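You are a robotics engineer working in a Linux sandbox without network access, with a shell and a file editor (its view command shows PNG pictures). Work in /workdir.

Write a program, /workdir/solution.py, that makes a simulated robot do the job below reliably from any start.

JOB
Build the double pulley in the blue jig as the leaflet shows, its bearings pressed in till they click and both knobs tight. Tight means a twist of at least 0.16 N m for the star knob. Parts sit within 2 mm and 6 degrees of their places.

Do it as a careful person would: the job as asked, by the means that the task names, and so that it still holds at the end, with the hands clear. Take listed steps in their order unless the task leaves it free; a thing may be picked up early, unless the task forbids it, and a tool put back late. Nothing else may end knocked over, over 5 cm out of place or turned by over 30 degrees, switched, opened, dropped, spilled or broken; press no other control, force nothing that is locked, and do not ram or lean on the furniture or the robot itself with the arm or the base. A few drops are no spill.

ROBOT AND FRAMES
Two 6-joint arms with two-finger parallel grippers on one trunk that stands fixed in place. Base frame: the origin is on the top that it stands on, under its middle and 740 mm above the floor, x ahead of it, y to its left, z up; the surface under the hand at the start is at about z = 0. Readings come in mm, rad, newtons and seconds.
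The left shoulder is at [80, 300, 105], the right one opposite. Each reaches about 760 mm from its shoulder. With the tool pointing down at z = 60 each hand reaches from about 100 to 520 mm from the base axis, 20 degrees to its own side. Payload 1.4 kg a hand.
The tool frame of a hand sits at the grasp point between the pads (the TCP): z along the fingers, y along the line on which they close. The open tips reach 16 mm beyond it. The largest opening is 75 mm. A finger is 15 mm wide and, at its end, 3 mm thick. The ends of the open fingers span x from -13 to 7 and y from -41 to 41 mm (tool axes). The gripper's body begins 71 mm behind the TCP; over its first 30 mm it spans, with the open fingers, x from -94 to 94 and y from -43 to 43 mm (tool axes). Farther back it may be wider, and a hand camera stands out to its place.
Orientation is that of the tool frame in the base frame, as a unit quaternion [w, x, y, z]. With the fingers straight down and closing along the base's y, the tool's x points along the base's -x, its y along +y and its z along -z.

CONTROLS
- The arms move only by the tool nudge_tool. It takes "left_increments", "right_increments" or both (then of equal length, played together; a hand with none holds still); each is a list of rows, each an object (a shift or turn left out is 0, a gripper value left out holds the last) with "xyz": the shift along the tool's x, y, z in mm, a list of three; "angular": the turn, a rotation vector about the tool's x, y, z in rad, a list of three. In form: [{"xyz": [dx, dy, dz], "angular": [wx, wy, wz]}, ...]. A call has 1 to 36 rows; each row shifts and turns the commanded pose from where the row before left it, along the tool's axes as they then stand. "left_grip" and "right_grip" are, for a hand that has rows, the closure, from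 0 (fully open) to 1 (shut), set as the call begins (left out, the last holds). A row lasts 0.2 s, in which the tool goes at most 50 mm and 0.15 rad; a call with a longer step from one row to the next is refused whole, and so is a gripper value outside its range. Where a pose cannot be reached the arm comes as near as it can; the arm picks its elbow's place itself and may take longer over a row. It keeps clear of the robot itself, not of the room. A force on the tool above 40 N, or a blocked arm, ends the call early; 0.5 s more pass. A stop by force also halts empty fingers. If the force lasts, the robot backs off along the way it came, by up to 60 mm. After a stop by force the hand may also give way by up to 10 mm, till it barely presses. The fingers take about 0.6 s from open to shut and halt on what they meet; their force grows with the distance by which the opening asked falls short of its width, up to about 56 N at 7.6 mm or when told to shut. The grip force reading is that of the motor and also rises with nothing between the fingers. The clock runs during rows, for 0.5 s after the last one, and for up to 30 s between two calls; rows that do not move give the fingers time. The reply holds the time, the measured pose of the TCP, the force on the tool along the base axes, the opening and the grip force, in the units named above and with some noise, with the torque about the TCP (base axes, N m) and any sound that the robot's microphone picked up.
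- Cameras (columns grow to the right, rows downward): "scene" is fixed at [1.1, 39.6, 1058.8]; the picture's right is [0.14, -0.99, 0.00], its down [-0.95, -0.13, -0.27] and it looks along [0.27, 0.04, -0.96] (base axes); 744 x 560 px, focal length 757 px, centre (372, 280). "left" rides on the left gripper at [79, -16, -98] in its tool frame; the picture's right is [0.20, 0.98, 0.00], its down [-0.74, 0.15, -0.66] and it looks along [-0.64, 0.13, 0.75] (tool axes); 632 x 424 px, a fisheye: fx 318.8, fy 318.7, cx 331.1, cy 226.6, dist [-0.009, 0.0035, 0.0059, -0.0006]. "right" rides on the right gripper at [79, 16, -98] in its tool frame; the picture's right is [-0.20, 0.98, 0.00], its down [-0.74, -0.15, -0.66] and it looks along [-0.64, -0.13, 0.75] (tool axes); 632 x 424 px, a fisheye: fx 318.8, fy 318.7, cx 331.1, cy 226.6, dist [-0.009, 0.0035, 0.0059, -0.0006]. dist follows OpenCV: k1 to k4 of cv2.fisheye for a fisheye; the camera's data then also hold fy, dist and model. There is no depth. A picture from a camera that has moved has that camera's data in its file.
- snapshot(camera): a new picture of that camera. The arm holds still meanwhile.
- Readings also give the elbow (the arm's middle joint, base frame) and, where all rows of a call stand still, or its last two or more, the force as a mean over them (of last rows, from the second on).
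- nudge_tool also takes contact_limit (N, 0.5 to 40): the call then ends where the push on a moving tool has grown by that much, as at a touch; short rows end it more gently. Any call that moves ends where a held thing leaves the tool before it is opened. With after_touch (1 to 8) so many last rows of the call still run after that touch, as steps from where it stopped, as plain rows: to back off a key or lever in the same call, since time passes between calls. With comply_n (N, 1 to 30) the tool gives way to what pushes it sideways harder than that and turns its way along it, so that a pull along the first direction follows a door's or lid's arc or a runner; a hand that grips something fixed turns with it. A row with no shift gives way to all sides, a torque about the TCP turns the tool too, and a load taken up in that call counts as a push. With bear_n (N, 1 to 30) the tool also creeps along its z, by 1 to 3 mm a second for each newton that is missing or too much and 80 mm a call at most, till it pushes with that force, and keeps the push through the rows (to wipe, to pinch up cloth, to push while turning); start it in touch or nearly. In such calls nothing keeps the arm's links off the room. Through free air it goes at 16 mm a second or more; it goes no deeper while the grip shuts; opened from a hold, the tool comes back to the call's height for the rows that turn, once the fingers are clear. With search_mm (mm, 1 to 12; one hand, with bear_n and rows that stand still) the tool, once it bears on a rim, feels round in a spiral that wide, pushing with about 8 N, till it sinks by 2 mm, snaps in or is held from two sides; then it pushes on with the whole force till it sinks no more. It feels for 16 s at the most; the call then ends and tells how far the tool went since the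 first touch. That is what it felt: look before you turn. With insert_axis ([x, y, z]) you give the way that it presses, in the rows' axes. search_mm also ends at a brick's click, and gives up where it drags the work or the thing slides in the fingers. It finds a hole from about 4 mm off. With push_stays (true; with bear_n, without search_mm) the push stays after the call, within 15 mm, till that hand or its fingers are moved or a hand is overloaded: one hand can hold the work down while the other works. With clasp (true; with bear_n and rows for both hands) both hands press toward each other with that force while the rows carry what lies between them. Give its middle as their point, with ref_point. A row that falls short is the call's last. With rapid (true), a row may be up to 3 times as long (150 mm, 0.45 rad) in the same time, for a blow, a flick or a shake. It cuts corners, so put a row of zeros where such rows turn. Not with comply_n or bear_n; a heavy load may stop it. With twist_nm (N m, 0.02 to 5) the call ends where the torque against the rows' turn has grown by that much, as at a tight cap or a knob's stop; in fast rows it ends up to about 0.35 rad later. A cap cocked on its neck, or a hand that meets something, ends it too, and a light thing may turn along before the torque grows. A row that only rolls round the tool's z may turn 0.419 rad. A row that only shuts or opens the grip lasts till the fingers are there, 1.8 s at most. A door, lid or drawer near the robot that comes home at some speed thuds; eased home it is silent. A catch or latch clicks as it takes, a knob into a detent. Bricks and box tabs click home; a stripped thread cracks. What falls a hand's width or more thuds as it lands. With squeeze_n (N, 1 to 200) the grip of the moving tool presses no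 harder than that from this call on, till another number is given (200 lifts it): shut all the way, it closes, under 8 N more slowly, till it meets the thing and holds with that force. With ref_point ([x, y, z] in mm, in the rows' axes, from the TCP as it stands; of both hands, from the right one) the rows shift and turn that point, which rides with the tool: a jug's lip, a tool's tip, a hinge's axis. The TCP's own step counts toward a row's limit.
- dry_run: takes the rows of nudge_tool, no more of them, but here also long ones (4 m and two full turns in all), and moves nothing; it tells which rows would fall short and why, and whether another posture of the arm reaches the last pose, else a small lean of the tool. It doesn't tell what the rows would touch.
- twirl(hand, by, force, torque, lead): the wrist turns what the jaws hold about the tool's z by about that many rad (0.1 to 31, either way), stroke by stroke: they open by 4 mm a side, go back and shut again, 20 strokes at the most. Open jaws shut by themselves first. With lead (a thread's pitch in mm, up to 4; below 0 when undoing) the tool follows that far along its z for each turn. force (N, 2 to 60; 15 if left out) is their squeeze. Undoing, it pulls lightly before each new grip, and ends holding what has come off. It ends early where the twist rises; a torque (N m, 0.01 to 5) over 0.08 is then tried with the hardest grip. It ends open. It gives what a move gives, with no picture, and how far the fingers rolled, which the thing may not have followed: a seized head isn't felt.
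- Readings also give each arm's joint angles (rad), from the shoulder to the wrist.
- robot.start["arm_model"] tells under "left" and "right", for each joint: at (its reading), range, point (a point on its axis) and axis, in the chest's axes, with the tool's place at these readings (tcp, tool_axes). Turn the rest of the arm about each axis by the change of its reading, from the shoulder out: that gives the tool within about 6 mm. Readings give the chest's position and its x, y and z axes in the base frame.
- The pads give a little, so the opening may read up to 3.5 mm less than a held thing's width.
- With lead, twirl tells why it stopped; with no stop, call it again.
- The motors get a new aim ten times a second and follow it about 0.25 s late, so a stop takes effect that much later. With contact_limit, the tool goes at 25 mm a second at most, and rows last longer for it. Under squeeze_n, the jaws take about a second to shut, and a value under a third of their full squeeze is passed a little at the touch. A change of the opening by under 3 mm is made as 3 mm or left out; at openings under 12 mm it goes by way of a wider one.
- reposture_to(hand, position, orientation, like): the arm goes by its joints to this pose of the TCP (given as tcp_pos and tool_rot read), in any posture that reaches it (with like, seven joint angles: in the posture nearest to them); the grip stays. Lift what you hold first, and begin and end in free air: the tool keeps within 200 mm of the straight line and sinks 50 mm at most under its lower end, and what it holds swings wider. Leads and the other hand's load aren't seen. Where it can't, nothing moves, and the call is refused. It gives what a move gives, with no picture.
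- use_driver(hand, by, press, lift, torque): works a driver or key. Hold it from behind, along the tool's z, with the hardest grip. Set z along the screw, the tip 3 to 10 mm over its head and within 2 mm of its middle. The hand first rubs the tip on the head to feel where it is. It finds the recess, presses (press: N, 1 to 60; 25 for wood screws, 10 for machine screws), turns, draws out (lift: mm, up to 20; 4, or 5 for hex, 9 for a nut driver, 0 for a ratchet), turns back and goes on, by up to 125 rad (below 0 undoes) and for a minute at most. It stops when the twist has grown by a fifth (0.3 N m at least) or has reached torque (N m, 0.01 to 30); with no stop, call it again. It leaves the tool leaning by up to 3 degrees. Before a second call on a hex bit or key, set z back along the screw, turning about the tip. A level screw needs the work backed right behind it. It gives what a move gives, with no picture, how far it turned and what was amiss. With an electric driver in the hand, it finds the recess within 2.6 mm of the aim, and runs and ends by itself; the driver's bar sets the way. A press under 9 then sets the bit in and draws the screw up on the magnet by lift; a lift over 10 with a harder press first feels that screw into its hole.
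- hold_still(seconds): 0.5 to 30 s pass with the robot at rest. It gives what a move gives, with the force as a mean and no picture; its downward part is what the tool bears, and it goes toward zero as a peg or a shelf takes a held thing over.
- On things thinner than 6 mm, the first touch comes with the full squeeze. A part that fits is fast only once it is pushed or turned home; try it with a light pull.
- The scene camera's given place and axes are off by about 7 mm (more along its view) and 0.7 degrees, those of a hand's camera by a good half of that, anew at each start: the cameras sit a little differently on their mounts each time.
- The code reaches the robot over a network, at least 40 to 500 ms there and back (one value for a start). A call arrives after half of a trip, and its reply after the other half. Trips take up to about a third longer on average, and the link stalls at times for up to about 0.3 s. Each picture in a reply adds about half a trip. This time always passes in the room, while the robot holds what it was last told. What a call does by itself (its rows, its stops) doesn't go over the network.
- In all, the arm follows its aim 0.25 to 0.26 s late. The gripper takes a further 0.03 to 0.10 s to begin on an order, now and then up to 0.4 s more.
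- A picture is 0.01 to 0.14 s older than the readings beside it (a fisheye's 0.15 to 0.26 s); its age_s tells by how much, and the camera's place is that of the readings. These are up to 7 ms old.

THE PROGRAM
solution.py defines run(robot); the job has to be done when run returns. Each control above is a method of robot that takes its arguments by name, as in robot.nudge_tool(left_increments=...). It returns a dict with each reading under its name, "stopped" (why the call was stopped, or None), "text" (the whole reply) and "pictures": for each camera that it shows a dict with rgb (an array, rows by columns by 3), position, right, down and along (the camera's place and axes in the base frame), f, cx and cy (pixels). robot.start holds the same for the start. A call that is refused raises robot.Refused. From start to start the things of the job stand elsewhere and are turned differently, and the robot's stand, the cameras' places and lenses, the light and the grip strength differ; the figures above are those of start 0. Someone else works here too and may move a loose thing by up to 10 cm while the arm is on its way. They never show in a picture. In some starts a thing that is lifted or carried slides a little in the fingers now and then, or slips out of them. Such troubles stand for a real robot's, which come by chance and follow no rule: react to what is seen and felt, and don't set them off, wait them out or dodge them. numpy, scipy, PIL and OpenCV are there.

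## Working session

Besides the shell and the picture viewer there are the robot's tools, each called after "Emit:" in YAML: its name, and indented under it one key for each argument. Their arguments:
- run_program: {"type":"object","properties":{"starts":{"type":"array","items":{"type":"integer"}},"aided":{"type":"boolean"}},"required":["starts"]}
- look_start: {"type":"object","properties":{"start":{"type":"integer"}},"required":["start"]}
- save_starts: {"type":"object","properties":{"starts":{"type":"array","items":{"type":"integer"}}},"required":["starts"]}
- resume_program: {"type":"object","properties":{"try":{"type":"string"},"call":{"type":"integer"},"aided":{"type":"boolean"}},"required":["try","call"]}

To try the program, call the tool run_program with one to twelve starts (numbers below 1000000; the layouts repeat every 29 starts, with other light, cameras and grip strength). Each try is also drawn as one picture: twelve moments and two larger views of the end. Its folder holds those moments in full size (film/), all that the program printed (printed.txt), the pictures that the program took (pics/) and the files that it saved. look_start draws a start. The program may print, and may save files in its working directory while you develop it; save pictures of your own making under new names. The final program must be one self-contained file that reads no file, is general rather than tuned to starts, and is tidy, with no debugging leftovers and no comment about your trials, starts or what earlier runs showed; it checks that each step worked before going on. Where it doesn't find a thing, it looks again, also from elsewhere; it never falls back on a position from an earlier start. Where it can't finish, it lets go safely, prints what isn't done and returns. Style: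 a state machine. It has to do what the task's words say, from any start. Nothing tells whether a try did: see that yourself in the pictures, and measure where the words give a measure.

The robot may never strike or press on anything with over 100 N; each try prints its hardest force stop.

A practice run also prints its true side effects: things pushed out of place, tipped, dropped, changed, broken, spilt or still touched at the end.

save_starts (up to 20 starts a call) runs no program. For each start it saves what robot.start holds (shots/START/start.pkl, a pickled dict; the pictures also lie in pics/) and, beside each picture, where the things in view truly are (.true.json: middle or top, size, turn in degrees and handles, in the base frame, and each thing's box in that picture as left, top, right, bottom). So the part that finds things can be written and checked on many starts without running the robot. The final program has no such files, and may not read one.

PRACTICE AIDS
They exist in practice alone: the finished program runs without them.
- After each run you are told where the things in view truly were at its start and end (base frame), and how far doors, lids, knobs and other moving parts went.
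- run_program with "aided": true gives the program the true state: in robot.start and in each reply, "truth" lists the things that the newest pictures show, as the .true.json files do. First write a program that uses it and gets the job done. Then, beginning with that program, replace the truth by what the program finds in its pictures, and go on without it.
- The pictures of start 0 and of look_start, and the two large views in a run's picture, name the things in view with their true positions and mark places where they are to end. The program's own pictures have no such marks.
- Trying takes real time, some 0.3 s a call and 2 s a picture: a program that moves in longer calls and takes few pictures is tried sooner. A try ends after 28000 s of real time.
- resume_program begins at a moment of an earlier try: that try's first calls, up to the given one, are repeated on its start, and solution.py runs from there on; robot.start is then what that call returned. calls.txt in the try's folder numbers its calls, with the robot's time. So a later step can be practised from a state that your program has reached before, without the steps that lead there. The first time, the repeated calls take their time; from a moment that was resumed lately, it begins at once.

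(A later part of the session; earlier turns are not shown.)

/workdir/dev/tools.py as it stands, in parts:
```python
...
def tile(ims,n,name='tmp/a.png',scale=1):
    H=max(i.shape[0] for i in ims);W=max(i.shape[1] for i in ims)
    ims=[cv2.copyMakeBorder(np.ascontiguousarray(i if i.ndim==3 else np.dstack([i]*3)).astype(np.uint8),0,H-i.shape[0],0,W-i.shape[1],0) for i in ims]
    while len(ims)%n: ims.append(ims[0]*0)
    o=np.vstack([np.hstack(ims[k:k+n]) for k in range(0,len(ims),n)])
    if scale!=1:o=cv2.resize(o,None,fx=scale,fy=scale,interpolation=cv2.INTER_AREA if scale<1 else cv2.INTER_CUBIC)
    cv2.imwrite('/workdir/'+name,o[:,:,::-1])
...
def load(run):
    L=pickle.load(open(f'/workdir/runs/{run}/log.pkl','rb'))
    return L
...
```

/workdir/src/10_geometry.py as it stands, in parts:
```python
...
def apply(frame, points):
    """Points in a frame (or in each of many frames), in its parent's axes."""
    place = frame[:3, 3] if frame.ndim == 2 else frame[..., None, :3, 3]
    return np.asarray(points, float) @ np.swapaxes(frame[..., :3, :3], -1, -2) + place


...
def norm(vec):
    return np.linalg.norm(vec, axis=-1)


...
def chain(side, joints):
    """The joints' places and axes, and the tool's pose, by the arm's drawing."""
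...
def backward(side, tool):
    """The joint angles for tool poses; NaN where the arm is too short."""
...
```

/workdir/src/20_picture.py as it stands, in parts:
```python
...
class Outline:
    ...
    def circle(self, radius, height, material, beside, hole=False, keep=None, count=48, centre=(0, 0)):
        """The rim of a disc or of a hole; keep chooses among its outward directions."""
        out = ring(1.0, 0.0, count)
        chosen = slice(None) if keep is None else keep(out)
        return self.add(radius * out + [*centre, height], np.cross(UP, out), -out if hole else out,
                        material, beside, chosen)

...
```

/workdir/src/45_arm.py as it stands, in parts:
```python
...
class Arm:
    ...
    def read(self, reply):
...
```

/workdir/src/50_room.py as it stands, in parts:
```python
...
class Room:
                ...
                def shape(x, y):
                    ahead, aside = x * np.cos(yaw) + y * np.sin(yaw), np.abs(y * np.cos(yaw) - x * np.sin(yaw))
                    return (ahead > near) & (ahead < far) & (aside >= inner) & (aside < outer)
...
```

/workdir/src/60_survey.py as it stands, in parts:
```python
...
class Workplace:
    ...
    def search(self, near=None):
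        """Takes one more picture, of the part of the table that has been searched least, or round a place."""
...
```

```bash
cd /workdir && cat src/80_job.py; cat dev/sub.py dev/sol.py dev/tools.py dev/off.py tmp/show.py tmp/n.sh tmp/al.py tmp/ih.py
```

```text
# ----------------------------------------------------------------------------
# The job, as a state machine: each state does its step and returns the next.
# ----------------------------------------------------------------------------

class Job:
    MOST_SETBACKS = 20
    MOST_SEARCHES = 30
    MOST_PRESSES = 4
    MOST_TURNS = 10

    def __init__(self, robot):
        self.robot, self.hands = robot, Hands(robot)
        self.room = self.hands.room
        self.steps = leaflet_steps()
        self.move = self.winder = self.lost_at = None
        self.surveyed = False
        self.presses = []
        self.setbacks = self.searches = 0

    def run(self, state=None):
        state = state or self.survey
        while state is not None:
            try:
                note('>>', state.__name__)
                state = state()
            except (Setback, self.robot.Refused) as trouble:
                print('Setback:', trouble)
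                note('SETBACK', trouble)
                self.setbacks += 1
                state = self.recover if self.setbacks <= self.MOST_SETBACKS else None if state == self.give_up else self.give_up

    def survey(self):
        self.hands.survey()
        self.surveyed = True
        for _ in range(10):
            if any(len(self.room.loose(kind)) < 2 for kind in KINDS):
                self.hands.search()
        return self.choose

    def choose(self):
        self.steps = [seats for seats in self.steps if seats]
        if not self.steps:
            return self.finish
        checkpoint(self, 'choose')
        self.move = move = self.hands.best_move(self.steps[0])
        if move is None:
            return self.search
        note('DO', move.seat.name, move.arm.side, move.cost, move.relay, move.thing.pose[:2, 3], 'pitch', np.arccos(-move.grip[2, 2]))
        return self.approach

    def search(self):
        self.searches += 1
        if self.searches > self.MOST_SEARCHES:
            return self.give_up
        self.hands.search(self.lost_at)
        return self.choose

    def lose(self, place):
        """A part isn't where it was: it has to be looked for round there."""
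        self.lost_at = place
        self.room.unsearch(place, 130)

    def approach(self):
        hands, arm, thing, grip = self.hands, self.move.arm, self.move.thing, self.move.grip
        planned = hands.pick_costs(arm, thing, grip)
        hands.go_over(arm, hands.above(arm, thing.pose @ grip), thing.kind.gape)
        picture = arm.look()
        there = hands.look_at(picture, thing, (12, 6, 3, 2))
        thing.quality = 1.0
        if not there:
            self.room.things.remove(thing)
            self.lose(thing.pose[:3, 3])
        self.room.drop_ghosts(picture)
        self.room.add_parts(picture, thing.pose[:3, 3], 140)
        if thing not in self.room.things or hands.pick_costs(arm, thing, grip) > planned + 1.2:
            return self.choose
        return self.grip

    def grip(self):
        hands, arm, thing, grip = self.hands, self.move.arm, self.move.thing, self.move.grip
        hands.come_down(arm, shifted(thing.pose @ grip, 20 * UP))
        thing.failed_grips.append(grip)
        if not hands.look_at(arm.look(), thing, (6, 3, 2)):
            raise Setback('the %s does not show under the hand' % thing.kind.name)
        hands.take(arm, thing, grip)
        thing.failed_grips.clear()
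        return self.relay if self.move.relay else self.start_thread if thing.kind is KNOB else self.put_on

    def relay(self):
        self.hands.set_down(self.move.arm, self.hands.free_spot(self.move.arm, self.move.seat))
        return self.choose

    def put_on(self):
        self.presses = []
        self.hands.put_on(self.move.arm, self.move.seat)
        return self.check

    def check(self):
        """Looks whether the part lies in its seat."""
        seat = self.move.seat
        height = self.hands.height_over_seat(self.move.arm, seat)
        if seat.kind is BEARING or (seat.kind.press_opening and not self.presses and (height is None or height > 3)):
            return self.press
        if height is None:
            raise Setback('the %s does not show in its seat' % seat.name)
        return self.seated

    def press(self):
        """Presses a bearing till it clicks, or nudges another part down."""
        seat = self.move.seat
        if seat.kind is not BEARING:
            self.move.arm, _ = self.hands.press(seat, 10, self.presses)
            return self.check
        if self.hands.press(seat, 30 + 2 * len(self.presses), self.presses)[1]:
            return self.seated
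        return self.press if len(self.presses) < self.MOST_PRESSES else self.give_up

    def start_thread(self):
        self.winder = Winder(self.hands, self.move.arm, self.move.seat)
        self.winder.start_thread()
        return self.wind

    def wind(self):
        winder = self.winder
        if winder.sunk > self.MOST_TURNS * winder.THREAD_PITCH:
            return self.give_up
        winder.go_back()
        if round(winder.sunk / 0.9) in (1, 5):
            self.hands.height_over_seat(winder.arm, winder.seat)
        return self.tighten if winder.wind() else self.wind

    def tighten(self):
        if not self.winder.tighten():
            return self.wind
        self.hands.let_go(self.move.arm)
        self.hands.height_over_seat(self.move.arm, self.move.seat)
        return self.seated

    def seated(self):
        seat = self.move.seat
        self.room.built.append(Thing(seat.kind, self.room.jig @ seat.pose(seat.level)))
        self.steps[0].remove(seat)
        self.lost_at, self.searches = None, 0
        return self.choose

    def recover(self):
        """Gets the hands clear after a setback, and lays down what they still hold."""
        for arm in self.hands.arms:
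            if arm.load is not None and arm.opening < 0.6 * arm.load.kind.width:
                kind, arm.load = arm.load.kind, None
                self.lose(apply(arm.hand, TIP_POINT))
                arm.set_jaws(FULL_OPENING)
                self.hands.rise(arm)
                picture = arm.look()
                note('DROP', kind.name, self.lost_at, truths(kind.name))
                self.room.add_parts(picture)
                self.hands.search(self.lost_at)
                note('DROP', kind.name, self.lost_at, truths(kind.name))
                if len(self.room.loose(kind)) < sum(seat.kind is kind for seats in self.steps for seat in seats):
                    return None
            self.hands.rise(arm)
        if not self.surveyed:
            return self.survey
        return self.relay if any(arm.load is not None for arm in self.hands.arms) else self.choose

    def give_up(self):
        print('Not done:', ', '.join(seat.name for seats in self.steps for seat in seats)[:60])
        return None

    def finish(self):
        for arm in self.hands.arms:
            self.hands.park(arm)
        print('done')
def sub(f,*pairs):
    s=open('/workdir/src/'+f).read()
    for a,b in pairs:
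        assert s.count(a)==1,(f,a,s.count(a))
        s=s.replace(a,b)
    open('/workdir/src/'+f,'w').write(s)
exec(open('/workdir/dev/off.py').read());exec(open('/workdir/dev/rec.py').read())
def note(*a): print(*a)
import pickle,numpy as np,cv2,json,glob,sys
np.set_printoptions(suppress=True,precision=2,linewidth=170)
def tile(ims,n,name='tmp/a.png',scale=1):
    H=max(i.shape[0] for i in ims);W=max(i.shape[1] for i in ims)
    ims=[cv2.copyMakeBorder(np.ascontiguousarray(i if i.ndim==3 else np.dstack([i]*3)).astype(np.uint8),0,H-i.shape[0],0,W-i.shape[1],0) for i in ims]
    while len(ims)%n: ims.append(ims[0]*0)
    o=np.vstack([np.hstack(ims[k:k+n]) for k in range(0,len(ims),n)])
    if scale!=1:o=cv2.resize(o,None,fx=scale,fy=scale,interpolation=cv2.INTER_AREA if scale<1 else cv2.INTER_CUBIC)
    cv2.imwrite('/workdir/'+name,o[:,:,::-1])
def shots(run):
    L=pickle.load(open(f'/workdir/runs/{run}/log.pkl','rb'));out=[];last=None
    for e in L:
        if e[0]=='nudge':last=e[-1]
        if e[0]=='snap' and e[1]!='scene': out.append(dict(side=e[1],pic=e[-1]['pictures'][e[1]],rep=last,truth=e[-1].get('truth')))
    return out
def gn(res,x,groups=None,it=12,scale=.3,eps=1e-4):
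    x=np.array(x,float)
    for _ in range(it):
        r=res(x);Jm=np.zeros((len(r),len(x)))
        for j in range(len(x)):
            d=np.zeros(len(x));d[j]=eps;Jm[:,j]=(res(x+d)-r)/eps
        w=1/(1+(r/scale)**2)
        H=Jm.T@(Jm*w[:,None]);x=x-np.linalg.solve(H+1e-9*np.eye(len(x)),Jm.T@(w*r))
    return x,res(x),np.sqrt(np.diag(np.linalg.inv(H+1e-9*np.eye(len(x)))))
def load(run):
    L=pickle.load(open(f'/workdir/runs/{run}/log.pkl','rb'))
    return L
def getpic(e,cam=None):
    P=e['reply']['pictures'];cam=cam or list(P)[0];p=dict(P[cam]);p['rgb']=cv2.imdecode(p.pop('png'),1);return p
def src(*names):
    return ''.join(open(f).read() for f in sorted(glob.glob('/workdir/src/*.py')) if not names or any(n in f for n in names))
exec(open('/workdir/dev/tools.py').read())
exec(src())
def note(*a): pass
def tag(**k): pass
def readpose(r,side):
    w,x,y,z=r[side+'_tool_rot'];return pose(r[side+'_tcp_pos'],Rotation.from_quat([x,y,z,w]).as_matrix())
def views(run):
    L=load(run);st=L[0]['reply'];out=[];last=st;prev=st
    mount={s:inverse(readpose(st,s))@Picture(getpic(L[0],s)).pose for s in SIDES}
    for e in L[1:]:
        if e['name']!='snapshot': last=e['reply'];continue
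        s=e['kw']['camera']
        if s=='scene': continue
        p=Picture(getpic(e));p.side=s;p.tags=e['tags'];p.n=e['n'];p.rep=last;p.read=p.pose.copy();p.mount=mount[s];p.truth=e['reply'].get('truth')
        p.joints=backward(s,p.pose@inverse(mount[s]));out.append(p)
    return out,st
def drawfit(p,f,s=1,box=None):
    o=cv2.resize(np.clip(p.rgb()*150,0,255).astype(np.uint8),None,fx=s,fy=s,interpolation=cv2.INTER_CUBIC)
    px=p.project_local(apply(f.local,f.outline.points))
    for u,g in zip(px,f.good): cv2.circle(o,tuple(int(a) for a in ((u+.5)*s-.5)*16),16,(255,255,0) if g else (255,0,255),-1,cv2.LINE_AA,4)
    if box:
        c=px.mean(0);h=int(max(np.ptp(px,axis=0))/2+box)*s;c=(c*s).astype(int);o=cv2.copyMakeBorder(o,h,h,h,h,0)
        c=np.clip(c,0,[o.shape[1]-2*h,o.shape[0]-2*h]);o=o[c[1]:c[1]+2*h,c[0]:c[0]+2*h]
    return o
def hands(V):
    M={}
    for s in SIDES:
        P=[p for p in V if p.side==s]
        F=[fit_fingers(p,p.mount,75) for p in P[:5]]
        M[s]=pose(-np.median([f.x for f in F if f.share>.5],0))@P[0].mount
        for p in P: p.opening=p.rep[s+'_gripper_width'];hide_fingers(p,M[s],p.opening);p.hand=M[s]
    return M
RUNS=('005_start4','005_start10','005_start13','005_start20')
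def calibrated(run,only=None):
    V,st=views(run);M=hands(V);jig=None;models={}
    for s in SIDES:
        m=models[s]=ArmModel(s,M[s]);prev=None;play=np.zeros(2)
        P=[p for p in V if p.side==s]
        for p in P:
            if prev is not None:
                d=(p.joints-prev)[[0,5]];play=np.clip(play+d/.002,-1,1)
            prev=p.joints;p.play=play.copy();p.fit=None
            if p.tags['what'] in('survey','jig'):
                p.fit=f=find_jig(p)
                if f:
                    if jig is None: jig=flat_pose(*f.pose[:2,3],yaw_of(f.pose))
                    m.learn(p,apply(jig,JIG_CORNERS),apply(f.local,JIG_CORNERS))
        for p in P: p.pose=m.hand(p.joints,p.play)@m.mount
    return V,st,jig,models
def cached(run):
    import os
    f=f'/workdir/tmp/cal_{run}.pkl'
    if not os.path.exists(f): pickle.dump(calibrated(run),open(f,'wb'))
    return pickle.load(open(f,'rb'))
def shapefit(items,make,g0,free,spread=None,reach=3,gap=2,rounds=3):
    """items: (picture, local); make(g,eye)->Outline; free: per-item 6-vector prior spreads (0 = fixed)"""
    g=np.array(g0,float);X=np.zeros((len(items),6));idx=np.nonzero(free)[0];fr=np.array(free,float)[idx];n=len(g)
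    eyes=[inverse(l)[:3,3] for p,l in items]
    for it in range(rounds):
        E=[find_edges(p,p.rgb(),p.open_view(),make(g,e),l@small_pose(x),reach,gap) for (p,l),e,x in zip(items,eyes,X)]
        def one(k,g,x):
            (p,l),(e,nn,ok,_)=items[k],E[k];xx=np.zeros(6);xx[idx]=x
            return np.r_[((p.project_local(apply(l@small_pose(xx),make(g,eyes[k]).points))-e)*nn).sum(1)[ok],.3*x/fr]
        for _ in range(3):
            H=np.zeros((n,n));b=np.zeros(n);S=[];R=[]
            for k in range(len(items)):
                x=X[k,idx];r=one(k,g,x);w=1/(1+(r/.5)**2);R.append(r)
                A=np.stack([(one(k,g+d,x)-r)/1e-4 for d in np.eye(n)*1e-4],1)
                if len(idx):
                    B=np.stack([(one(k,g,x+d)-r)/1e-4 for d in np.eye(len(idx))*1e-4],1);Q=np.linalg.inv(B.T@(B*w[:,None]));C=A.T@(B*w[:,None])
                    H-=C@Q@C.T;b-=C@Q@B.T@(w*r);S.append((Q,C,B.T@(w*r)))
                H+=A.T@(A*w[:,None]);b+=A.T@(w*r)
            pr=(.3/np.array(spread if spread is not None else [5]*n))**2
            d=-np.linalg.solve(H+np.diag(pr),b+pr*(g-g0));g=g+d
            for k,(Q,C,c) in enumerate(S): X[k,idx]-=Q@(c+C.T@d)
    R=np.concatenate(R)
    return g,np.sqrt(np.diag(np.linalg.inv(H+np.diag(pr))))*.3,X,(len(R),np.median(np.abs(R)).round(2))
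NAMES={k.name:k for k in KINDS}
def truth_of(V,st):
    T={}
    for t in list(st.get('truth') or [])+[t for p in V for t in (p.truth or [])]:
        if t['name'] in NAMES: T[(t['name'],round(t['centre'][0]/8),round(t['centre'][1]/8))]=t
    out=[]
    for t in T.values():
        if not any(o['name']==t['name'] and norm(np.subtract(o['centre'],t['centre']))<10 for o in out): out.append(t)
    return out
def align(pairs):
    A,B=np.array(pairs).transpose(1,0,2)
    f=lambda x:(A@spin(2,x[2])[:2,:2].T+x[:2]-B).ravel()
    x=least_squares(f,[0,0,0],4);x=least_squares(f,x,8,3.);return flat_pose(x[0],x[1],x[2])
exec(open('/workdir/dev/sol.py').read())
def show(items,box=45,s=2):
    ims=[]
    for run,ns in items:
        L={e['n']:e for e in load(run)}
        for n in ns:
            e=L[n];p=Picture(getpic(e));t=e['tags'];o=cv2.resize(p.raw,None,fx=s,fy=s,interpolation=cv2.INTER_CUBIC);c=np.array([300,250])
            if 'fit' in t:
                k=NAMES[t['kind']];ol=k.outline(inverse(t['fit'])[:3,3]);px=p.project_local(apply(t['fit'],ol.points));c=px.mean(0)
                for u in px: cv2.circle(o,tuple(int(a) for a in ((u+.5)*s-.5)*16),14,(255,255,0),-1,cv2.LINE_AA,4)
            h=box*s;c=np.clip((c*s).astype(int),0,[o.shape[1],o.shape[0]]);o=cv2.copyMakeBorder(o,h,h,h,h,0)[c[1]:c[1]+2*h,c[0]:c[0]+2*h].copy()
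            cv2.putText(o,str(n),(3,14),0,.5,(255,255,255));ims.append(o)
    return ims
if False:
    tile(show([('008_start7',[57,60,65]),('010_start7',[149,152,198,429,480]),('011_start7',[547,550,573,622,628,646,658])],60,2),5)
def whole(run,n,s=1):
    e={e['n']:e for e in load(run)}[n];p=Picture(getpic(e));t=e['tags'];o=cv2.resize(p.raw,None,fx=s,fy=s,interpolation=cv2.INTER_CUBIC)
    def dots(px,c):
        for u in px: cv2.circle(o,tuple(int(a) for a in ((u+.5)*s-.5)*16),14,c,-1,cv2.LINE_AA,4)
    if 'jig' in t: dots(p.project_local(apply(t['jig'],jig_outline(inverse(t['jig'])[:3,3],True,False).points)),(255,0,255))
    if 'fit' in t: dots(p.project_local(apply(t['fit'],NAMES[t['kind']].outline(inverse(t['fit'])[:3,3]).points)),(255,255,0))
    cv2.putText(o,f'{run} {n}',(3,14),0,.5,(255,255,255));return o
#!/bin/bash
# n.sh run from to [pattern]
awk -v a=$2 -v b=$3 '{n=substr($1,2)+0; if(n>=a&&n<=b) print}' /workdir/runs/$1/notes.txt | grep -v -E '\] (>>|CHECKPOINT|fly)|nudge_tool stops so far|snapshot stops so far' | grep -E "${4:-.}" | sed -E 's/^\[([0-9]+) [0-9]+s [0-9]+\]/\1/; s/ +/ /g; s/\[ /[/g; s/(\.[0-9])[0-9]/\1/g' | cut -c1-${W:-150}
import glob,sys,re,numpy as np,collections
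np.set_printoptions(precision=2,suppress=True)
A=collections.defaultdict(list);F=collections.defaultdict(list);S=collections.defaultdict(list);P=collections.defaultdict(list);G=collections.defaultdict(list);H=collections.defaultdict(list);LK=collections.defaultdict(list)
for f in sorted(sum([glob.glob(f'/workdir/runs/{r}_*/notes.txt') for r in sys.argv[1:]],[])):
    k=None
    for l in open(f):
        w=l.replace('[',' ').replace(']',' ').split()[3:]
        if not w: continue
        if w[0]=='DO': k=[x for x in ('bolt','plate','bush','wheel','bearing','spacer','washer','knob') if x in w][0];first=True;nl=0
        if w[0]=='ALIGN': A[k].append([float(x) for x in w[2:6]])
        if w[0]=='floor': F[k].append([float(w[1]),float(w[2])])
        if w[0]=='gripped': G[k].append(float(w[1]))
        if w[0]=='in': H[k].append(float(w[2]))
        if w[0]=='look_at': LK[k].append([float(x) for x in w if re.match(r'-?\d',x)][0])
        if w[0]=='SEATED?': S[k].append([float(x) for x in w if re.match(r'-?\d+\.\d*$',x)][:4])
        if w[0]=='peck': P[k].append(w[1]=='(0,' and w[2]=='0)')
for k in G:
    a=np.array(A[k]).reshape(-1,4);f=np.array(F[k]).reshape(-1,2);s=np.array(S[k]).reshape(-1,4)
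    print(k,len(a),'align',np.median(a,0)[:3] if len(a) else '',a.std(0)[:3] if len(a) else '','floor',(f.mean(0)[0].round(1),f.std(0)[0].round(1)) if len(f) else '','extra pecks',len(P[k])-sum(P[k]),'grip',min(G[k]),max(G[k]))
    if len(s): print('    seated',np.sort(s[:,0])[:4],'z',s[:,3].min(),s[:,3].max(),'inhand',np.sort(H[k])[:4],'look',np.sort(LK[k])[:5])
exec(open('/workdir/dev/sol.py').read())
def collect(runs):
    out=[]
    for d in sorted(sum([glob.glob(f'/workdir/runs/{r}_start*') for r in runs],[])):
        L=load(d.split('/')[-1]);cks=sorted(glob.glob(d+'/ck_*.pkl'))
        if not cks: continue
        job=restore(cks[-1]);mount={a.side:a.model.mount for a in job.hands.arms}
        B=[t['centre'] for e in L for t in (e['reply'].get('truth') or []) if t['name']=='axle bolt' and t['foot_top_z']==[10,61] and t['tilt']==0]
        if not B: continue
        jy=np.round((np.array(B)[:,1].max()-40-25)/50)*50+25
        for e in L:
            t=e['tags']
            if 'jig' in t and 'fit' in t:
                k=NAMES[t['kind']];p=Picture(getpic(e));side=e['kw']['camera']
                J=flat_pose(328,jy);p.pose=J@inverse(t['jig']);est=p.pose@t['fit']
                T=sorted([x for x in e['reply']['truth'] if x['name']==k.name],key=lambda x:norm(np.subtract(x['centre'],est[:3,3])*[1,1,3]))
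                if not T or norm(np.subtract(T[0]['centre'],est[:3,3])[:2])>9: continue
                x=T[0];true=np.r_[x['centre'][:2],(np.mean(x['foot_top_z'])*2+x['centre'][2])/3-k.height/2]
                held='hand' in t
                if held: hide_fingers(p,mount[side],t['opening'])
                out.append(dict(kind=k.name,p=p,est=est,true=true,hand=p.pose@inverse(mount[side]),held=held,id=(d[-10:],e['n']),tilt=x['tilt']))
    return out
def test(D,k,spread,verbose=False):
    R=[]
    for d in D:
        if d['kind']!=k.name or not d['held']: continue
        part=d['est'];hand=d['hand']
        axes=np.stack([np.cross(hand[:3,1],part[:3,2]),hand[:3,1],part[:3,2]],1)
        pivot=pose(apply(part,k.touch_level*UP),Rotation.from_matrix(axes).as_matrix())
        f=k.fit(d['p'],part,spread,(6,3,2,2),pivot);d['f']=f
        R.append(np.r_[(f.pose[:3,3]-d['true'])@axes,f.share,(d['est'][:3,3]-d['true'])@axes])
        if verbose: print('  ',d['id'],R[-1])
    R=np.array(R);print(k.name,len(R),'new',R.mean(0)[:4],R.std(0)[:3],' old',R.mean(0)[4:],R.std(0)[4:])
if __name__=='__main__':
    D=collect(['016','017']);pickle.dump(D,open('/workdir/tmp/ih.pkl','wb'))
    for k in KINDS[:-1]: test(D,k,(20,.5,20,.005,.02,.02))
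```

```bash
cd /workdir && cat tmp/m7.py; python3 - <<'E'
import pickle,collections,re
D,rj=pickle.load(open('runs/020_start0/dry.pkl','rb'))
print(len(D),rj)
C=collections.Counter(re.sub(r'[-\d.]+','#',t)[:260] for p,t in D)
for k,v in C.most_common(14): print(v,k)
print([t for p,t in D if 'body' in t][:2])
E
```

```text
def run(robot):
    watchdog(900)
    rng=np.random.default_rng(int(abs(robot.start['left_tcp_pos'][0]*100))%1000);arms=[Arm(robot,s) for s in SIDES];out=[]
    for a in arms:
        a.glide([backward(a.side,a.tucked(0.3,0,215))])
    t0=_tm.time();a=arms[0]
    while _tm.time()-t0<420 and len(out)<2500:
        mode=rng.integers(3)
        c=[shoulder('left'),shoulder('right'),np.zeros(3)][mode];r=rng.uniform(50,230);th=rng.uniform(-1.7,1.7) if mode!=1 else rng.uniform(0,2)
        p=np.array([c[0]+r*np.cos(th),c[1]+r*np.sin(th),rng.choice([15,15,40,100])])
        T=pose(p,tool_rot(rng.uniform(-np.pi,np.pi),rng.choice([0,0,.2,.4,.6,-.2])));q=backward('left',T)
        if joint_room(q)<.05: continue
        hi=shifted(T,(100-p[2])*UP);qh=backward('left',hi)
        if joint_room(qh)<0: qh=q
        mid=np.r_[qh[0],a.joints[1:5],qh[5]]
        path=forward('left',np.vstack([np.linspace(a.joints,mid,6)[1:],np.linspace(mid,qh,6)[1:],np.linspace(qh,q,4)[1:]]))
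        tools=np.concatenate([a.tool[None],path])
        rows=[{'xyz':s[:3,3].tolist(),'angular':to_rotvec(s[:3,:3]).tolist()} for s in inverse(tools[:-1])@tools[1:]]
        try: r=robot.dry_run(left_increments=rows)
        except robot.Refused as e: continue
        out.append((path,r['text']))
    _pk.dump((out,arms[1].joints),open('dry.pkl','wb'));print(len(out))
1867 [-0.30001349 -0.03688002  0.16220518 -0.12364387 -0.00227285 -0.00300727]
833 every row is in reach
110 left hand would fall short: row #, #, #, # (row #: the arm would meet the robot's body; short by # mm and # rad; no clear posture reaches the last pose from here)
100 left hand would fall short: row #, #, #, #, #, #, #, #, # (row #: the arm would meet the robot's body; short by # mm and # rad; no clear posture reaches the last pose from here)
94 left hand would fall short: row #, #, #, #, # (row #: the arm would meet the robot's body; short by # mm and # rad; no clear posture reaches the last pose from here)
75 left hand would fall short: row #, #, #, #, #, #, #, #, # (row #: the arm would meet the robot's body; short by # mm and # rad; no clear posture reaches the last pose from here; it does with the tool turned by [#, #, #] rad about the base axes)
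70 left hand would fall short: row #, #, #, #, #, #, #, #, # (row #: the arm would meet the robot's body; short by # mm and # rad; another posture of the arm reaches the last pose)
60 left hand would fall short: row #, # (row #: the arm would meet the robot's body; short by # mm and # rad; no clear posture reaches the last pose from here; it does with the tool turned by [#, #, #] rad about the base axes)
59 left hand would fall short: row # (row #: the arm would meet the robot's body; short by # mm and # rad; no clear posture reaches the last pose from here; it does with the tool turned by [#, #, #] rad about the base axes)
52 left hand would fall short: row #, # (row #: the arm would meet the robot's body; short by # mm and # rad; no clear posture reaches the last pose from here)
52 left hand would fall short: row #, #, #, #, #, #, #, # (row #: the arm would meet the robot's body; short by # mm and # rad; no clear posture reaches the last pose from here)
48 left hand would fall short: row #, #, #, # (row #: the arm would meet the robot's body; short by # mm and # rad; no clear posture reaches the last pose from here; it does with the tool turned by [#, #, #] rad about the base axes)
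40 left hand would fall short: row #, #, # (row #: the arm would meet the robot's body; short by # mm and # rad; no clear posture reaches the last pose from here; it does with the tool turned by [#, #, #] rad about the base axes)
36 left hand would fall short: row #, #, #, #, #, #, #, # (row #: the arm would meet the robot's body; short by # mm and # rad; another posture of the arm reaches the last pose)
32 left hand would fall short: row #, #, # (row #: the arm would meet the robot's body; short by # mm and # rad; no clear posture reaches the last pose from here)
["left hand would fall short: row 5, 6, 7, 8, 9, 10, 11, 12, 13 (row 5: the arm would meet the robot's body; short by 13.0 mm and 0.07 rad; no clear posture reaches the last pose from here)", "left hand would fall short: row 5, 6, 7, 8, 9, 10, 11, 12, 13 (row 5: the arm would meet the robot's body; short by 15.0 mm and 0.105 rad; no clear posture reaches the last pose from here)"]
```

```bash
cd /workdir && cat > tmp/self.py <<'E'
exec(open('/workdir/dev/sol.py').read())
import re
D,rj=pickle.load(open('runs/020_start0/dry.pkl','rb'))
P=[];Y=[];S=[]
for path,t in D:
    m=re.search(r'row ([\d, ]+) \(row (\d+): ([^;]*); short by ([\d.]+) mm',t)
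    if t.startswith('every'): bad=[];first=99
    elif m and 'body' in m[3]: bad=[int(x) for x in m[1].split(',')];first=int(m[2])
    else: print(t[:150]);continue
    for k,T in enumerate(path,1):
        if k<first and k not in bad: P.append(T);Y.append(0);S.append(0)
        elif k==first: P.append(T);Y.append(1);S.append(float(m[4]))
P=np.array(P);Y=np.array(Y);S=np.array(S);Q=backward('left',P)
if __name__=='__main__':
    print(len(P),Y.sum())
    ims=[]
    pl,ax,tool=chain('left',Q)
    for pts in (P[:,:3,3],pl[:,5]):
      im=np.full((700,450,3),255,np.uint8)
      f=lambda p:(int(p[0]*.8+120),int(400-p[1]*.8))
      for p,y in sorted(zip(pts.tolist(),Y),key=lambda a:a[1]): cv2.circle(im,f(p),1 if not y else 2,(255,0,0) if y else (0,160,0),-1)
      for p in chain('right',rj)[0]: cv2.circle(im,f(p),4,(0,0,255),-1)
      cv2.circle(im,f([0,0]),4,(0,0,0),-1);cv2.circle(im,f([60,300]),4,(0,0,0),-1)
      ims.append(im)
    tile(ims,2)
E
python3 tmp/self.py | sort | uniq -c | sort -rn | head -8
```

```text
      2 left hand would fall short: row 10, 11, 12, 13 (row 10: the arm would meet the other arm; short by 27.0 mm and 0.0 rad; no clear posture reaches the l
      2 left hand would fall short: row 10, 11, 12, 13 (row 10: the arm would meet the other arm; short by 23.0 mm and 0.052 rad; no clear posture reaches the
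      1 left hand would fall short: row 9, 10, 11, 12, 13 (row 9: the arm would meet the other arm; short by 4.0 mm and 0.0 rad; no clear posture reaches the 
      1 left hand would fall short: row 13 (row 13: the arm would meet the other arm; short by 15.0 mm and 0.0 rad; no clear posture reaches the last pose fro
      1 left hand would fall short: row 12, 13 (row 12: the arm would meet the other arm; short by 4.0 mm and 0.0 rad; no clear posture reaches the last pose 
      1 left hand would fall short: row 12, 13 (row 12: the arm would meet the other arm; short by 29.0 mm and 0.0 rad; no clear posture reaches the last pose
      1 left hand would fall short: row 10, 12, 13 (row 10: the arm would meet the other arm; short by 10.0 mm and 0.0 rad; no clear posture reaches the last 
      1 left hand would fall short: row 10, 11, 12, 13 (row 10: the arm would meet the other arm; short by 9.0 mm and 0.017 rad; no clear posture reaches the 
```

View /workdir/tmp/a.png

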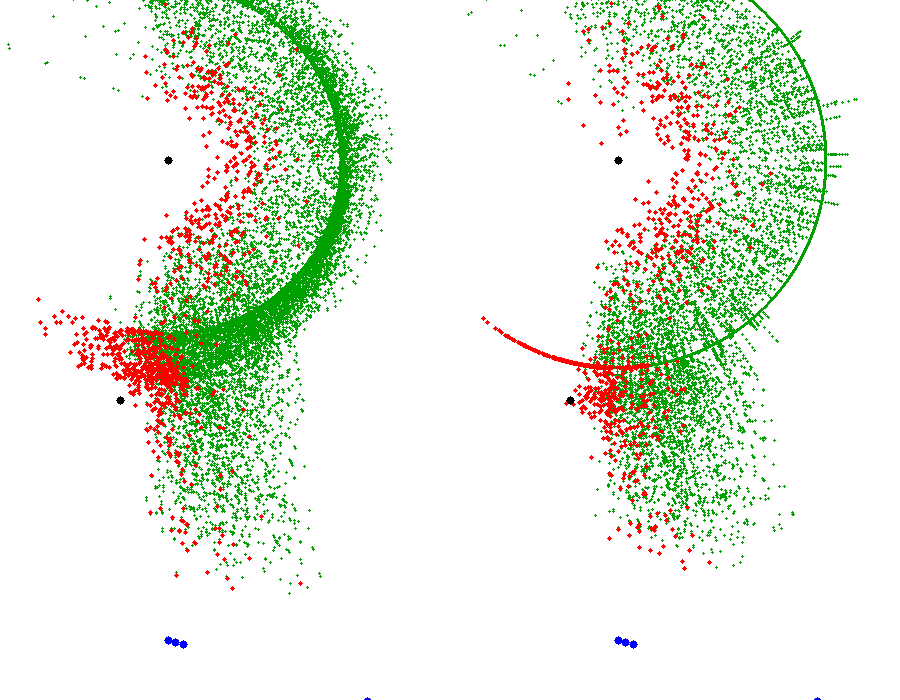

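```bash
cd /workdir && cat > tmp/self2.py <<'E'
s=open('/workdir/tmp/self.py').read().replace("m and 'body' in m[3]","m and 'meet' in m[3]").replace("if __name__=='__main__'","if 0");exec(s)
from scipy.optimize import minimize
keep=(Y==1)|(np.random.default_rng(0).random(len(Y))<.5)
P,Y,S,Q=P[keep],Y[keep],S[keep],Q[keep];ok=np.isfinite(Q).all(1);P,Y,S,Q=P[ok],Y[ok],S[ok],Q[ok]
pl,ax,tool=chain('left',Q);opl,_,otool=chain('right',rj)
def seg(p,a,b):
    a,b=a[...,None,:],b[...,None,:];t=np.clip(((p-a)*(b-a)).sum(-1)/((b-a)**2).sum(-1),0,1);return norm(p-a-t[...,None]*(b-a))
H=np.array([(0,0,0),(-25,0,-35),(65,0,-86),(-65,0,-86),(0,45,-86),(0,-45,-86),(85,-16,-110),(0,0,-110)],float)
pts=np.concatenate([apply(tool,H),pl[:,[5,3]],(pl[:,[3]]*.6+.4*pl[:,[2]])],1)
def gaps(x):
    r=x[:11];g=[seg(pts,np.array([x[11],0,0]),np.array([x[11],0,900.]))-x[12],seg(pts,pl[:,0]*[1,1,0],pl[:,0])-x[13],
      seg(pts,pl[:,1],pl[:,2])-x[14]+np.r_[np.zeros(10),200],seg(pts,opl[0]*[1,1,0],opl[0])-x[13],seg(pts,opl[1],opl[2])-x[14],seg(pts,opl[2],opl[3])-x[15],seg(pts,opl[3],otool[:3,3])-x[16]]
    return np.stack(g,1)-r
x0=np.array([30,30,30,30,30,30,30,35,35,35,30,0,30,40,35,35,45.])
def loss(x):
    g=gaps(x).reshape(len(Y),-1);g=-2*np.log(np.exp(-np.clip(g,-100,200)/2).sum(1))
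    return np.logaddexp(0,np.where(Y,g,-g)/3).sum()+((x-x0)**2).sum()/200
x=minimize(loss,x0,method='L-BFGS-B',options=dict(maxiter=60)).x;print(x.round(0))
G=gaps(x).reshape(len(Y),-1);g=G.min(1)
for th in(-10,-5,0,5,10,15,25): print(th,'missed',((g>th)&(Y==1)).sum(),'false',((g<th)&(Y==0)).sum())
import collections
print(collections.Counter(divmod(int(i),11) for i in G.argmin(1)[Y==1]).most_common())
E
python3 tmp/self2.py | tail -12
```

```text
[ 17.  54.  -8.  30.  35.  27.   8.  49.  37.  57.  70. -30.  21.  67.  47.  35.  45.]
-10 missed 483 false 53
-5 missed 364 false 115
0 missed 249 false 231
5 missed 165 false 354
10 missed 119 false 537
15 missed 90 false 757
25 missed 51 false 1234
[((0, 9), 275), ((1, 1), 169), ((0, 5), 120), ((0, 6), 66), ((2, 6), 63), ((1, 4), 59), ((1, 5), 46), ((1, 6), 45), ((0, 7), 38), ((3, 1), 38), ((0, 1), 26), ((0, 10), 24), ((0, 4), 24), ((0, 3), 8), ((3, 5), 8), ((3, 4), 8), ((1, 7), 6), ((3, 3), 3), ((0, 2), 2), ((2, 4), 2), ((4, 9), 2), ((4, 5), 2)]
```

```bash
cd /workdir && cat >> tmp/self2.py <<'E'
i=np.flatnonzero((g>12)&(Y==1));rng=np.random.default_rng(1)
for k in rng.choice(i,24,replace=False): print(P[k,:3,3].round(0),pl[k,5].round(0),pl[k,3].round(0),Q[k].round(2),S[k],g[k].round(0))
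E
python3 tmp/self2.py | tail -24
```

```text
[52. 56. 71.] [123.  28. 225.] [125.  20. 299.] [-1.34  0.09  0.42 -0.4  -0.16  0.95] 3.0 34.0
[  81. -102.   15.] [ 128. -162.  169.] [ 130. -174.  242.] [-1.42  0.91 -0.57 -0.16 -0.1   0.51] 11.0 38.0
[ 68.  75. 112.] [ 51.  75. 283.] [ 51.  76. 357.] [-1.61 -0.18  0.45 -0.28 -0.16 -1.49] 16.0 33.0
[ 57. 438.  60.] [111. 492. 214.] [115. 504. 287.] [ 1.31 -0.19  0.74 -0.38  0.1  -0.52] 15.0 31.0
[129.  13.  43.] [139.  14. 214.] [138.  16. 288.] [-1.3   0.13  0.42 -0.59  0.2   1.39] 7.0 27.0
[ 226. -229.   15.] [ 174. -203.  177.] [ 168. -175.  245.] [-1.35  0.95 -0.66 -0.7   0.45  0.79] 4.0 21.0
[61. 78. 43.] [ 83.  40. 209.] [ 83.  40. 283.] [-1.48  0.02  0.57 -0.59 -0.    0.42] 5.0 29.0
[ 125. -178.   43.] [ 106. -163.  214.] [ 104. -143.  285.] [-1.47  0.72 -0.4  -0.6   0.29  0.78] 30.0 15.0
[ 126. -112.   43.] [ 88. -69. 205.] [ 85. -33. 270.] [-1.5   0.3   0.3  -1.1   0.34  0.55] 27.0 32.0
[100. -18.  43.] [ 76. -55. 209.] [ 76. -55. 283.] [-1.53  0.36  0.16 -0.52 -0.   -0.63] 7.0 18.0
[39. 72. 42.] [ 95.  81. 205.] [ 95.  82. 279.] [-1.41 -0.13  0.73 -0.6  -0.6  -1.56] 22.0 23.0
[  83. -156.   15.] [ 117. -184.  181.] [ 117. -184.  255.] [-1.45  0.95 -0.7  -0.25 -0.    0.76] 36.0 14.0
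[52. 74. 60.] [ 65.  32. 226.] [ 65.  32. 300.] [-1.55  0.02  0.5  -0.52 -0.    0.29] 19.0 23.0
[  64. -163.   43.] [ 119. -145.  205.] [ 118. -136.  279.] [-1.44  0.69 -0.34 -0.48 -0.59 -1.34] 30.0 16.0
[ 40.  80. 135.] [ 42.  63. 306.] [ 43.  75. 379.] [-1.65 -0.18  0.36 -0.34  0.03  0.18] 6.0 19.0
[  38. -141.   15.] [ 74. -96. 177.] [ 73. -62. 243.] [-1.53  0.44  0.22 -1.13 -0.38 -0.63] 9.0 13.0
[102.  70.  15.] [113. 127. 177.] [102. 164. 240.] [-1.27 -0.41  1.09 -1.22 -0.27 -0.42] 7.0 35.0
[135. 174.  43.] [125. 172. 215.] [126. 169. 288.] [-1.1  -0.47  0.92 -0.41 -0.2  -1.77] 7.0 19.0
[ 74.  -1. 137.] [ 61. -12. 309.] [ 61.  -5. 382.] [-1.57  0.12  0.06 -0.28 -0.13 -0.91] 24.0 13.0
[  77. -150.   43.] [ 101. -145.  214.] [ 101. -141.  287.] [-1.48  0.71 -0.4  -0.36 -0.4  -1.44] 28.0 26.0
[ 86. 453.  15.] [128. 441. 181.] [128. 441. 255.] [ 1.12 -0.37  1.   -0.63 -0.   -1.4 ] 22.0 17.0
[ 150. -170.   44.] [ 152. -180.  216.] [ 149. -166.  288.] [-1.38  0.87 -0.69 -0.39 -0.   -0.01] 4.0 25.0
[ 71. 149.  60.] [111. 130. 226.] [111. 130. 300.] [-1.28 -0.34  0.8  -0.45 -0.    0.83] 13.0 20.0
[81. 23. 60.] [ 89.  17. 231.] [ 88.  26. 305.] [-1.47  0.04  0.45 -0.62  0.15  0.87] 5.0 24.0
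```

```bash
cd /workdir && cat > tmp/self3.py <<'E'
s=open('/workdir/tmp/self2.py').read();exec(s[:s.index('H=np.array')])
import collections
H=np.array([(0,0,0),(0,0,-45),(65,0,-86),(-65,0,-86),(0,45,-86),(0,-45,-86),(85,-16,-110),(0,0,-110),(-50,0,-45)],float)
pts=np.concatenate([apply(tool,H),pl[:,[5,3]],(pl[:,[3]]*.6+.4*pl[:,[2]])],1);n=pts.shape[1]
def gaps(x):
    r=x[:n];x=x[n:];g=[seg(pts,np.array([x[0],0,0]),np.array([x[0],0,900.]))-x[1],seg(pts,pl[:,0]*[1,1,0],pl[:,0])-x[2],
      seg(pts,pl[:,1],pl[:,2])-x[3]+np.r_[np.zeros(n-1),200],seg(pts,opl[0]*[1,1,0],opl[0])-x[2],seg(pts,opl[1],opl[2])-x[3],seg(pts,opl[2],opl[3])-x[4],seg(pts,opl[3],otool[:3,3])-x[5],
      seg(pts,np.array([x[6],-x[9],x[7]]),np.array([x[6],x[9],x[7]]))-x[8]]
    return np.stack(g,1)-r
for z0 in (20,105,200):
  x0=np.array([30,30,30,30,30,30,30,35,30,35,35,30,0,30,40,35,35,45.,0,z0,30,200])
  def loss(x):
    g=gaps(x).reshape(len(Y),-1);g=-2*np.log(np.exp(-np.clip(g,-100,200)/2).sum(1))
    return np.logaddexp(0,np.where(Y,g,-g)/3).clip(0,5).sum()+((x-x0)**2).sum()/400
  x=minimize(loss,x0,method='L-BFGS-B',options=dict(maxiter=50)).x;print(x.round(0))
  G=gaps(x).reshape(len(Y),-1);g=G.min(1)
  print([(th,int(((g>th)&(Y==1)).sum()),int(((g<th)&(Y==0)).sum())) for th in(-5,0,5,10,15,25)])
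  print(collections.Counter(divmod(int(i),n) for i in G.argmin(1)[Y==1]).most_common(12))
E
python3 tmp/self3.py | tail -9
```

```text
[ 20.  21.  -2.  28.  37.  29.  10.  54.  61.  41.  38.  30. -43.  22.  36.  47.  35.  45.  45.   3.  23. 200.]
[(-5, 363, 112), (0, 243, 202), (5, 148, 341), (10, 84, 542), (15, 53, 725), (25, 19, 1184)]
[((0, 8), 289), ((0, 5), 118), ((2, 6), 108), ((2, 8), 86), ((0, 6), 70), ((2, 4), 70), ((2, 5), 52), ((7, 0), 49), ((7, 8), 42), ((2, 0), 38), ((0, 7), 34), ((4, 8), 33)]
[ 15.  12.  -5.  24.  38.  32.  10.  55.  51.  70.  43.  30. -45.  20.  40.  48.  35.  45. -11.  70.  26. 199.]
[(-5, 350, 93), (0, 245, 188), (5, 143, 339), (10, 92, 518), (15, 67, 738), (25, 19, 1198)]
[((0, 9), 284), ((2, 6), 114), ((0, 5), 101), ((2, 4), 94), ((2, 5), 74), ((0, 6), 71), ((2, 8), 55), ((7, 8), 53), ((0, 7), 34), ((4, 8), 29), ((2, 0), 23), ((7, 5), 18)]
[ 21.  24.  -4.  26.  38.  30.  10.  56.  61.  36.  35.  30. -40.  19.  59.  46.  35.  45. -40. 199.  -2. 199.]
[(-5, 382, 87), (0, 276, 168), (5, 193, 303), (10, 132, 495), (15, 102, 711), (25, 57, 1158)]
[((0, 8), 228), ((0, 5), 121), ((2, 6), 98), ((7, 8), 90), ((2, 8), 81), ((2, 4), 80), ((0, 6), 74), ((2, 5), 63), ((0, 7), 39), ((2, 0), 36), ((3, 8), 36), ((4, 8), 15)]
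```

```bash
cd /workdir && cat > tmp/self4.py <<'E'
s=open('/workdir/tmp/self2.py').read();exec(s[:s.index('H=np.array')].replace('<.5)','<.3)'))
import collections
H0=np.array([(0,0,-10,25),(55,0,-86,35),(-55,0,-86,35),(0,40,-86,35),(0,-40,-86,35),(-44,0,-166,40),(0,0,-130,40)],float);n=len(H0)+1
def gaps(x):
    H=x[:4*len(H0)].reshape(-1,4);x=x[4*len(H0):];r=np.r_[H[:,3],x[0]];x=x[1:]
    pts=np.concatenate([apply(tool,H[:,:3]),pl[:,[3]]],1)
    g=[norm(pts[...,:2]-[x[0],0])-x[1],seg(pts,pl[:,0]*[1,1,0],pl[:,0])-x[2],
      seg(pts,pl[:,1],pl[:,2])-x[3],seg(pts,opl[0]*[1,1,0],opl[0])-x[2],seg(pts,opl[1],opl[2])-x[3],seg(pts,opl[2],opl[3])-x[4],
      seg(pts,np.array([x[5],-300,x[6]]),np.array([x[5],300,x[6]]))-x[7]]
    return np.stack(g,1)-r
x0=np.r_[H0.ravel(),35,0,40,40,35,35,0,20,30]
def loss(x):
    g=gaps(x).reshape(len(Y),-1);g=-2*np.log(np.exp(-np.clip(g,-100,200)/2).sum(1))
    return np.log1p(np.logaddexp(0,np.where(Y,g,-g)/4)).sum()+((x-x0)**2).sum()/1000
x=minimize(loss,x0,method='L-BFGS-B',options=dict(maxiter=70)).x;print(x[:4*len(H0)].reshape(-1,4).round(0),x[4*len(H0):].round(0))
G=gaps(x).reshape(len(Y),-1);g=G.min(1)
print([(th,int(((g>th)&(Y==1)).sum()),int(((g<th)&(Y==0)).sum())) for th in(-5,0,5,10,15,25)])
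print(collections.Counter(divmod(int(i),n) for i in G.argmin(1)[Y==1]).most_common(12))
E
python3 tmp/self4.py | tail -10
```

```text
[[ -24.   -2.  -16.   42.]
 [  83.  -17. -123.    8.]
 [ -39.    1.  -90.   70.]
 [ -10.   46.  -76.   27.]
 [   0.  -31. -101.   38.]
 [ -44.    0. -166.   40.]
 [  10.    3. -131.   46.]] [ 35. -43.  26.  40.  56.  35.   9.   8.  48.]
[(-5, 257, 94), (0, 147, 157), (5, 88, 254), (10, 59, 363), (15, 39, 481), (25, 13, 755)]
[((0, 2), 311), ((2, 0), 112), ((0, 4), 104), ((2, 1), 98), ((6, 0), 94), ((2, 2), 77), ((0, 1), 70), ((2, 3), 43), ((4, 2), 40), ((2, 4), 33), ((0, 6), 23), ((0, 3), 9)]
```

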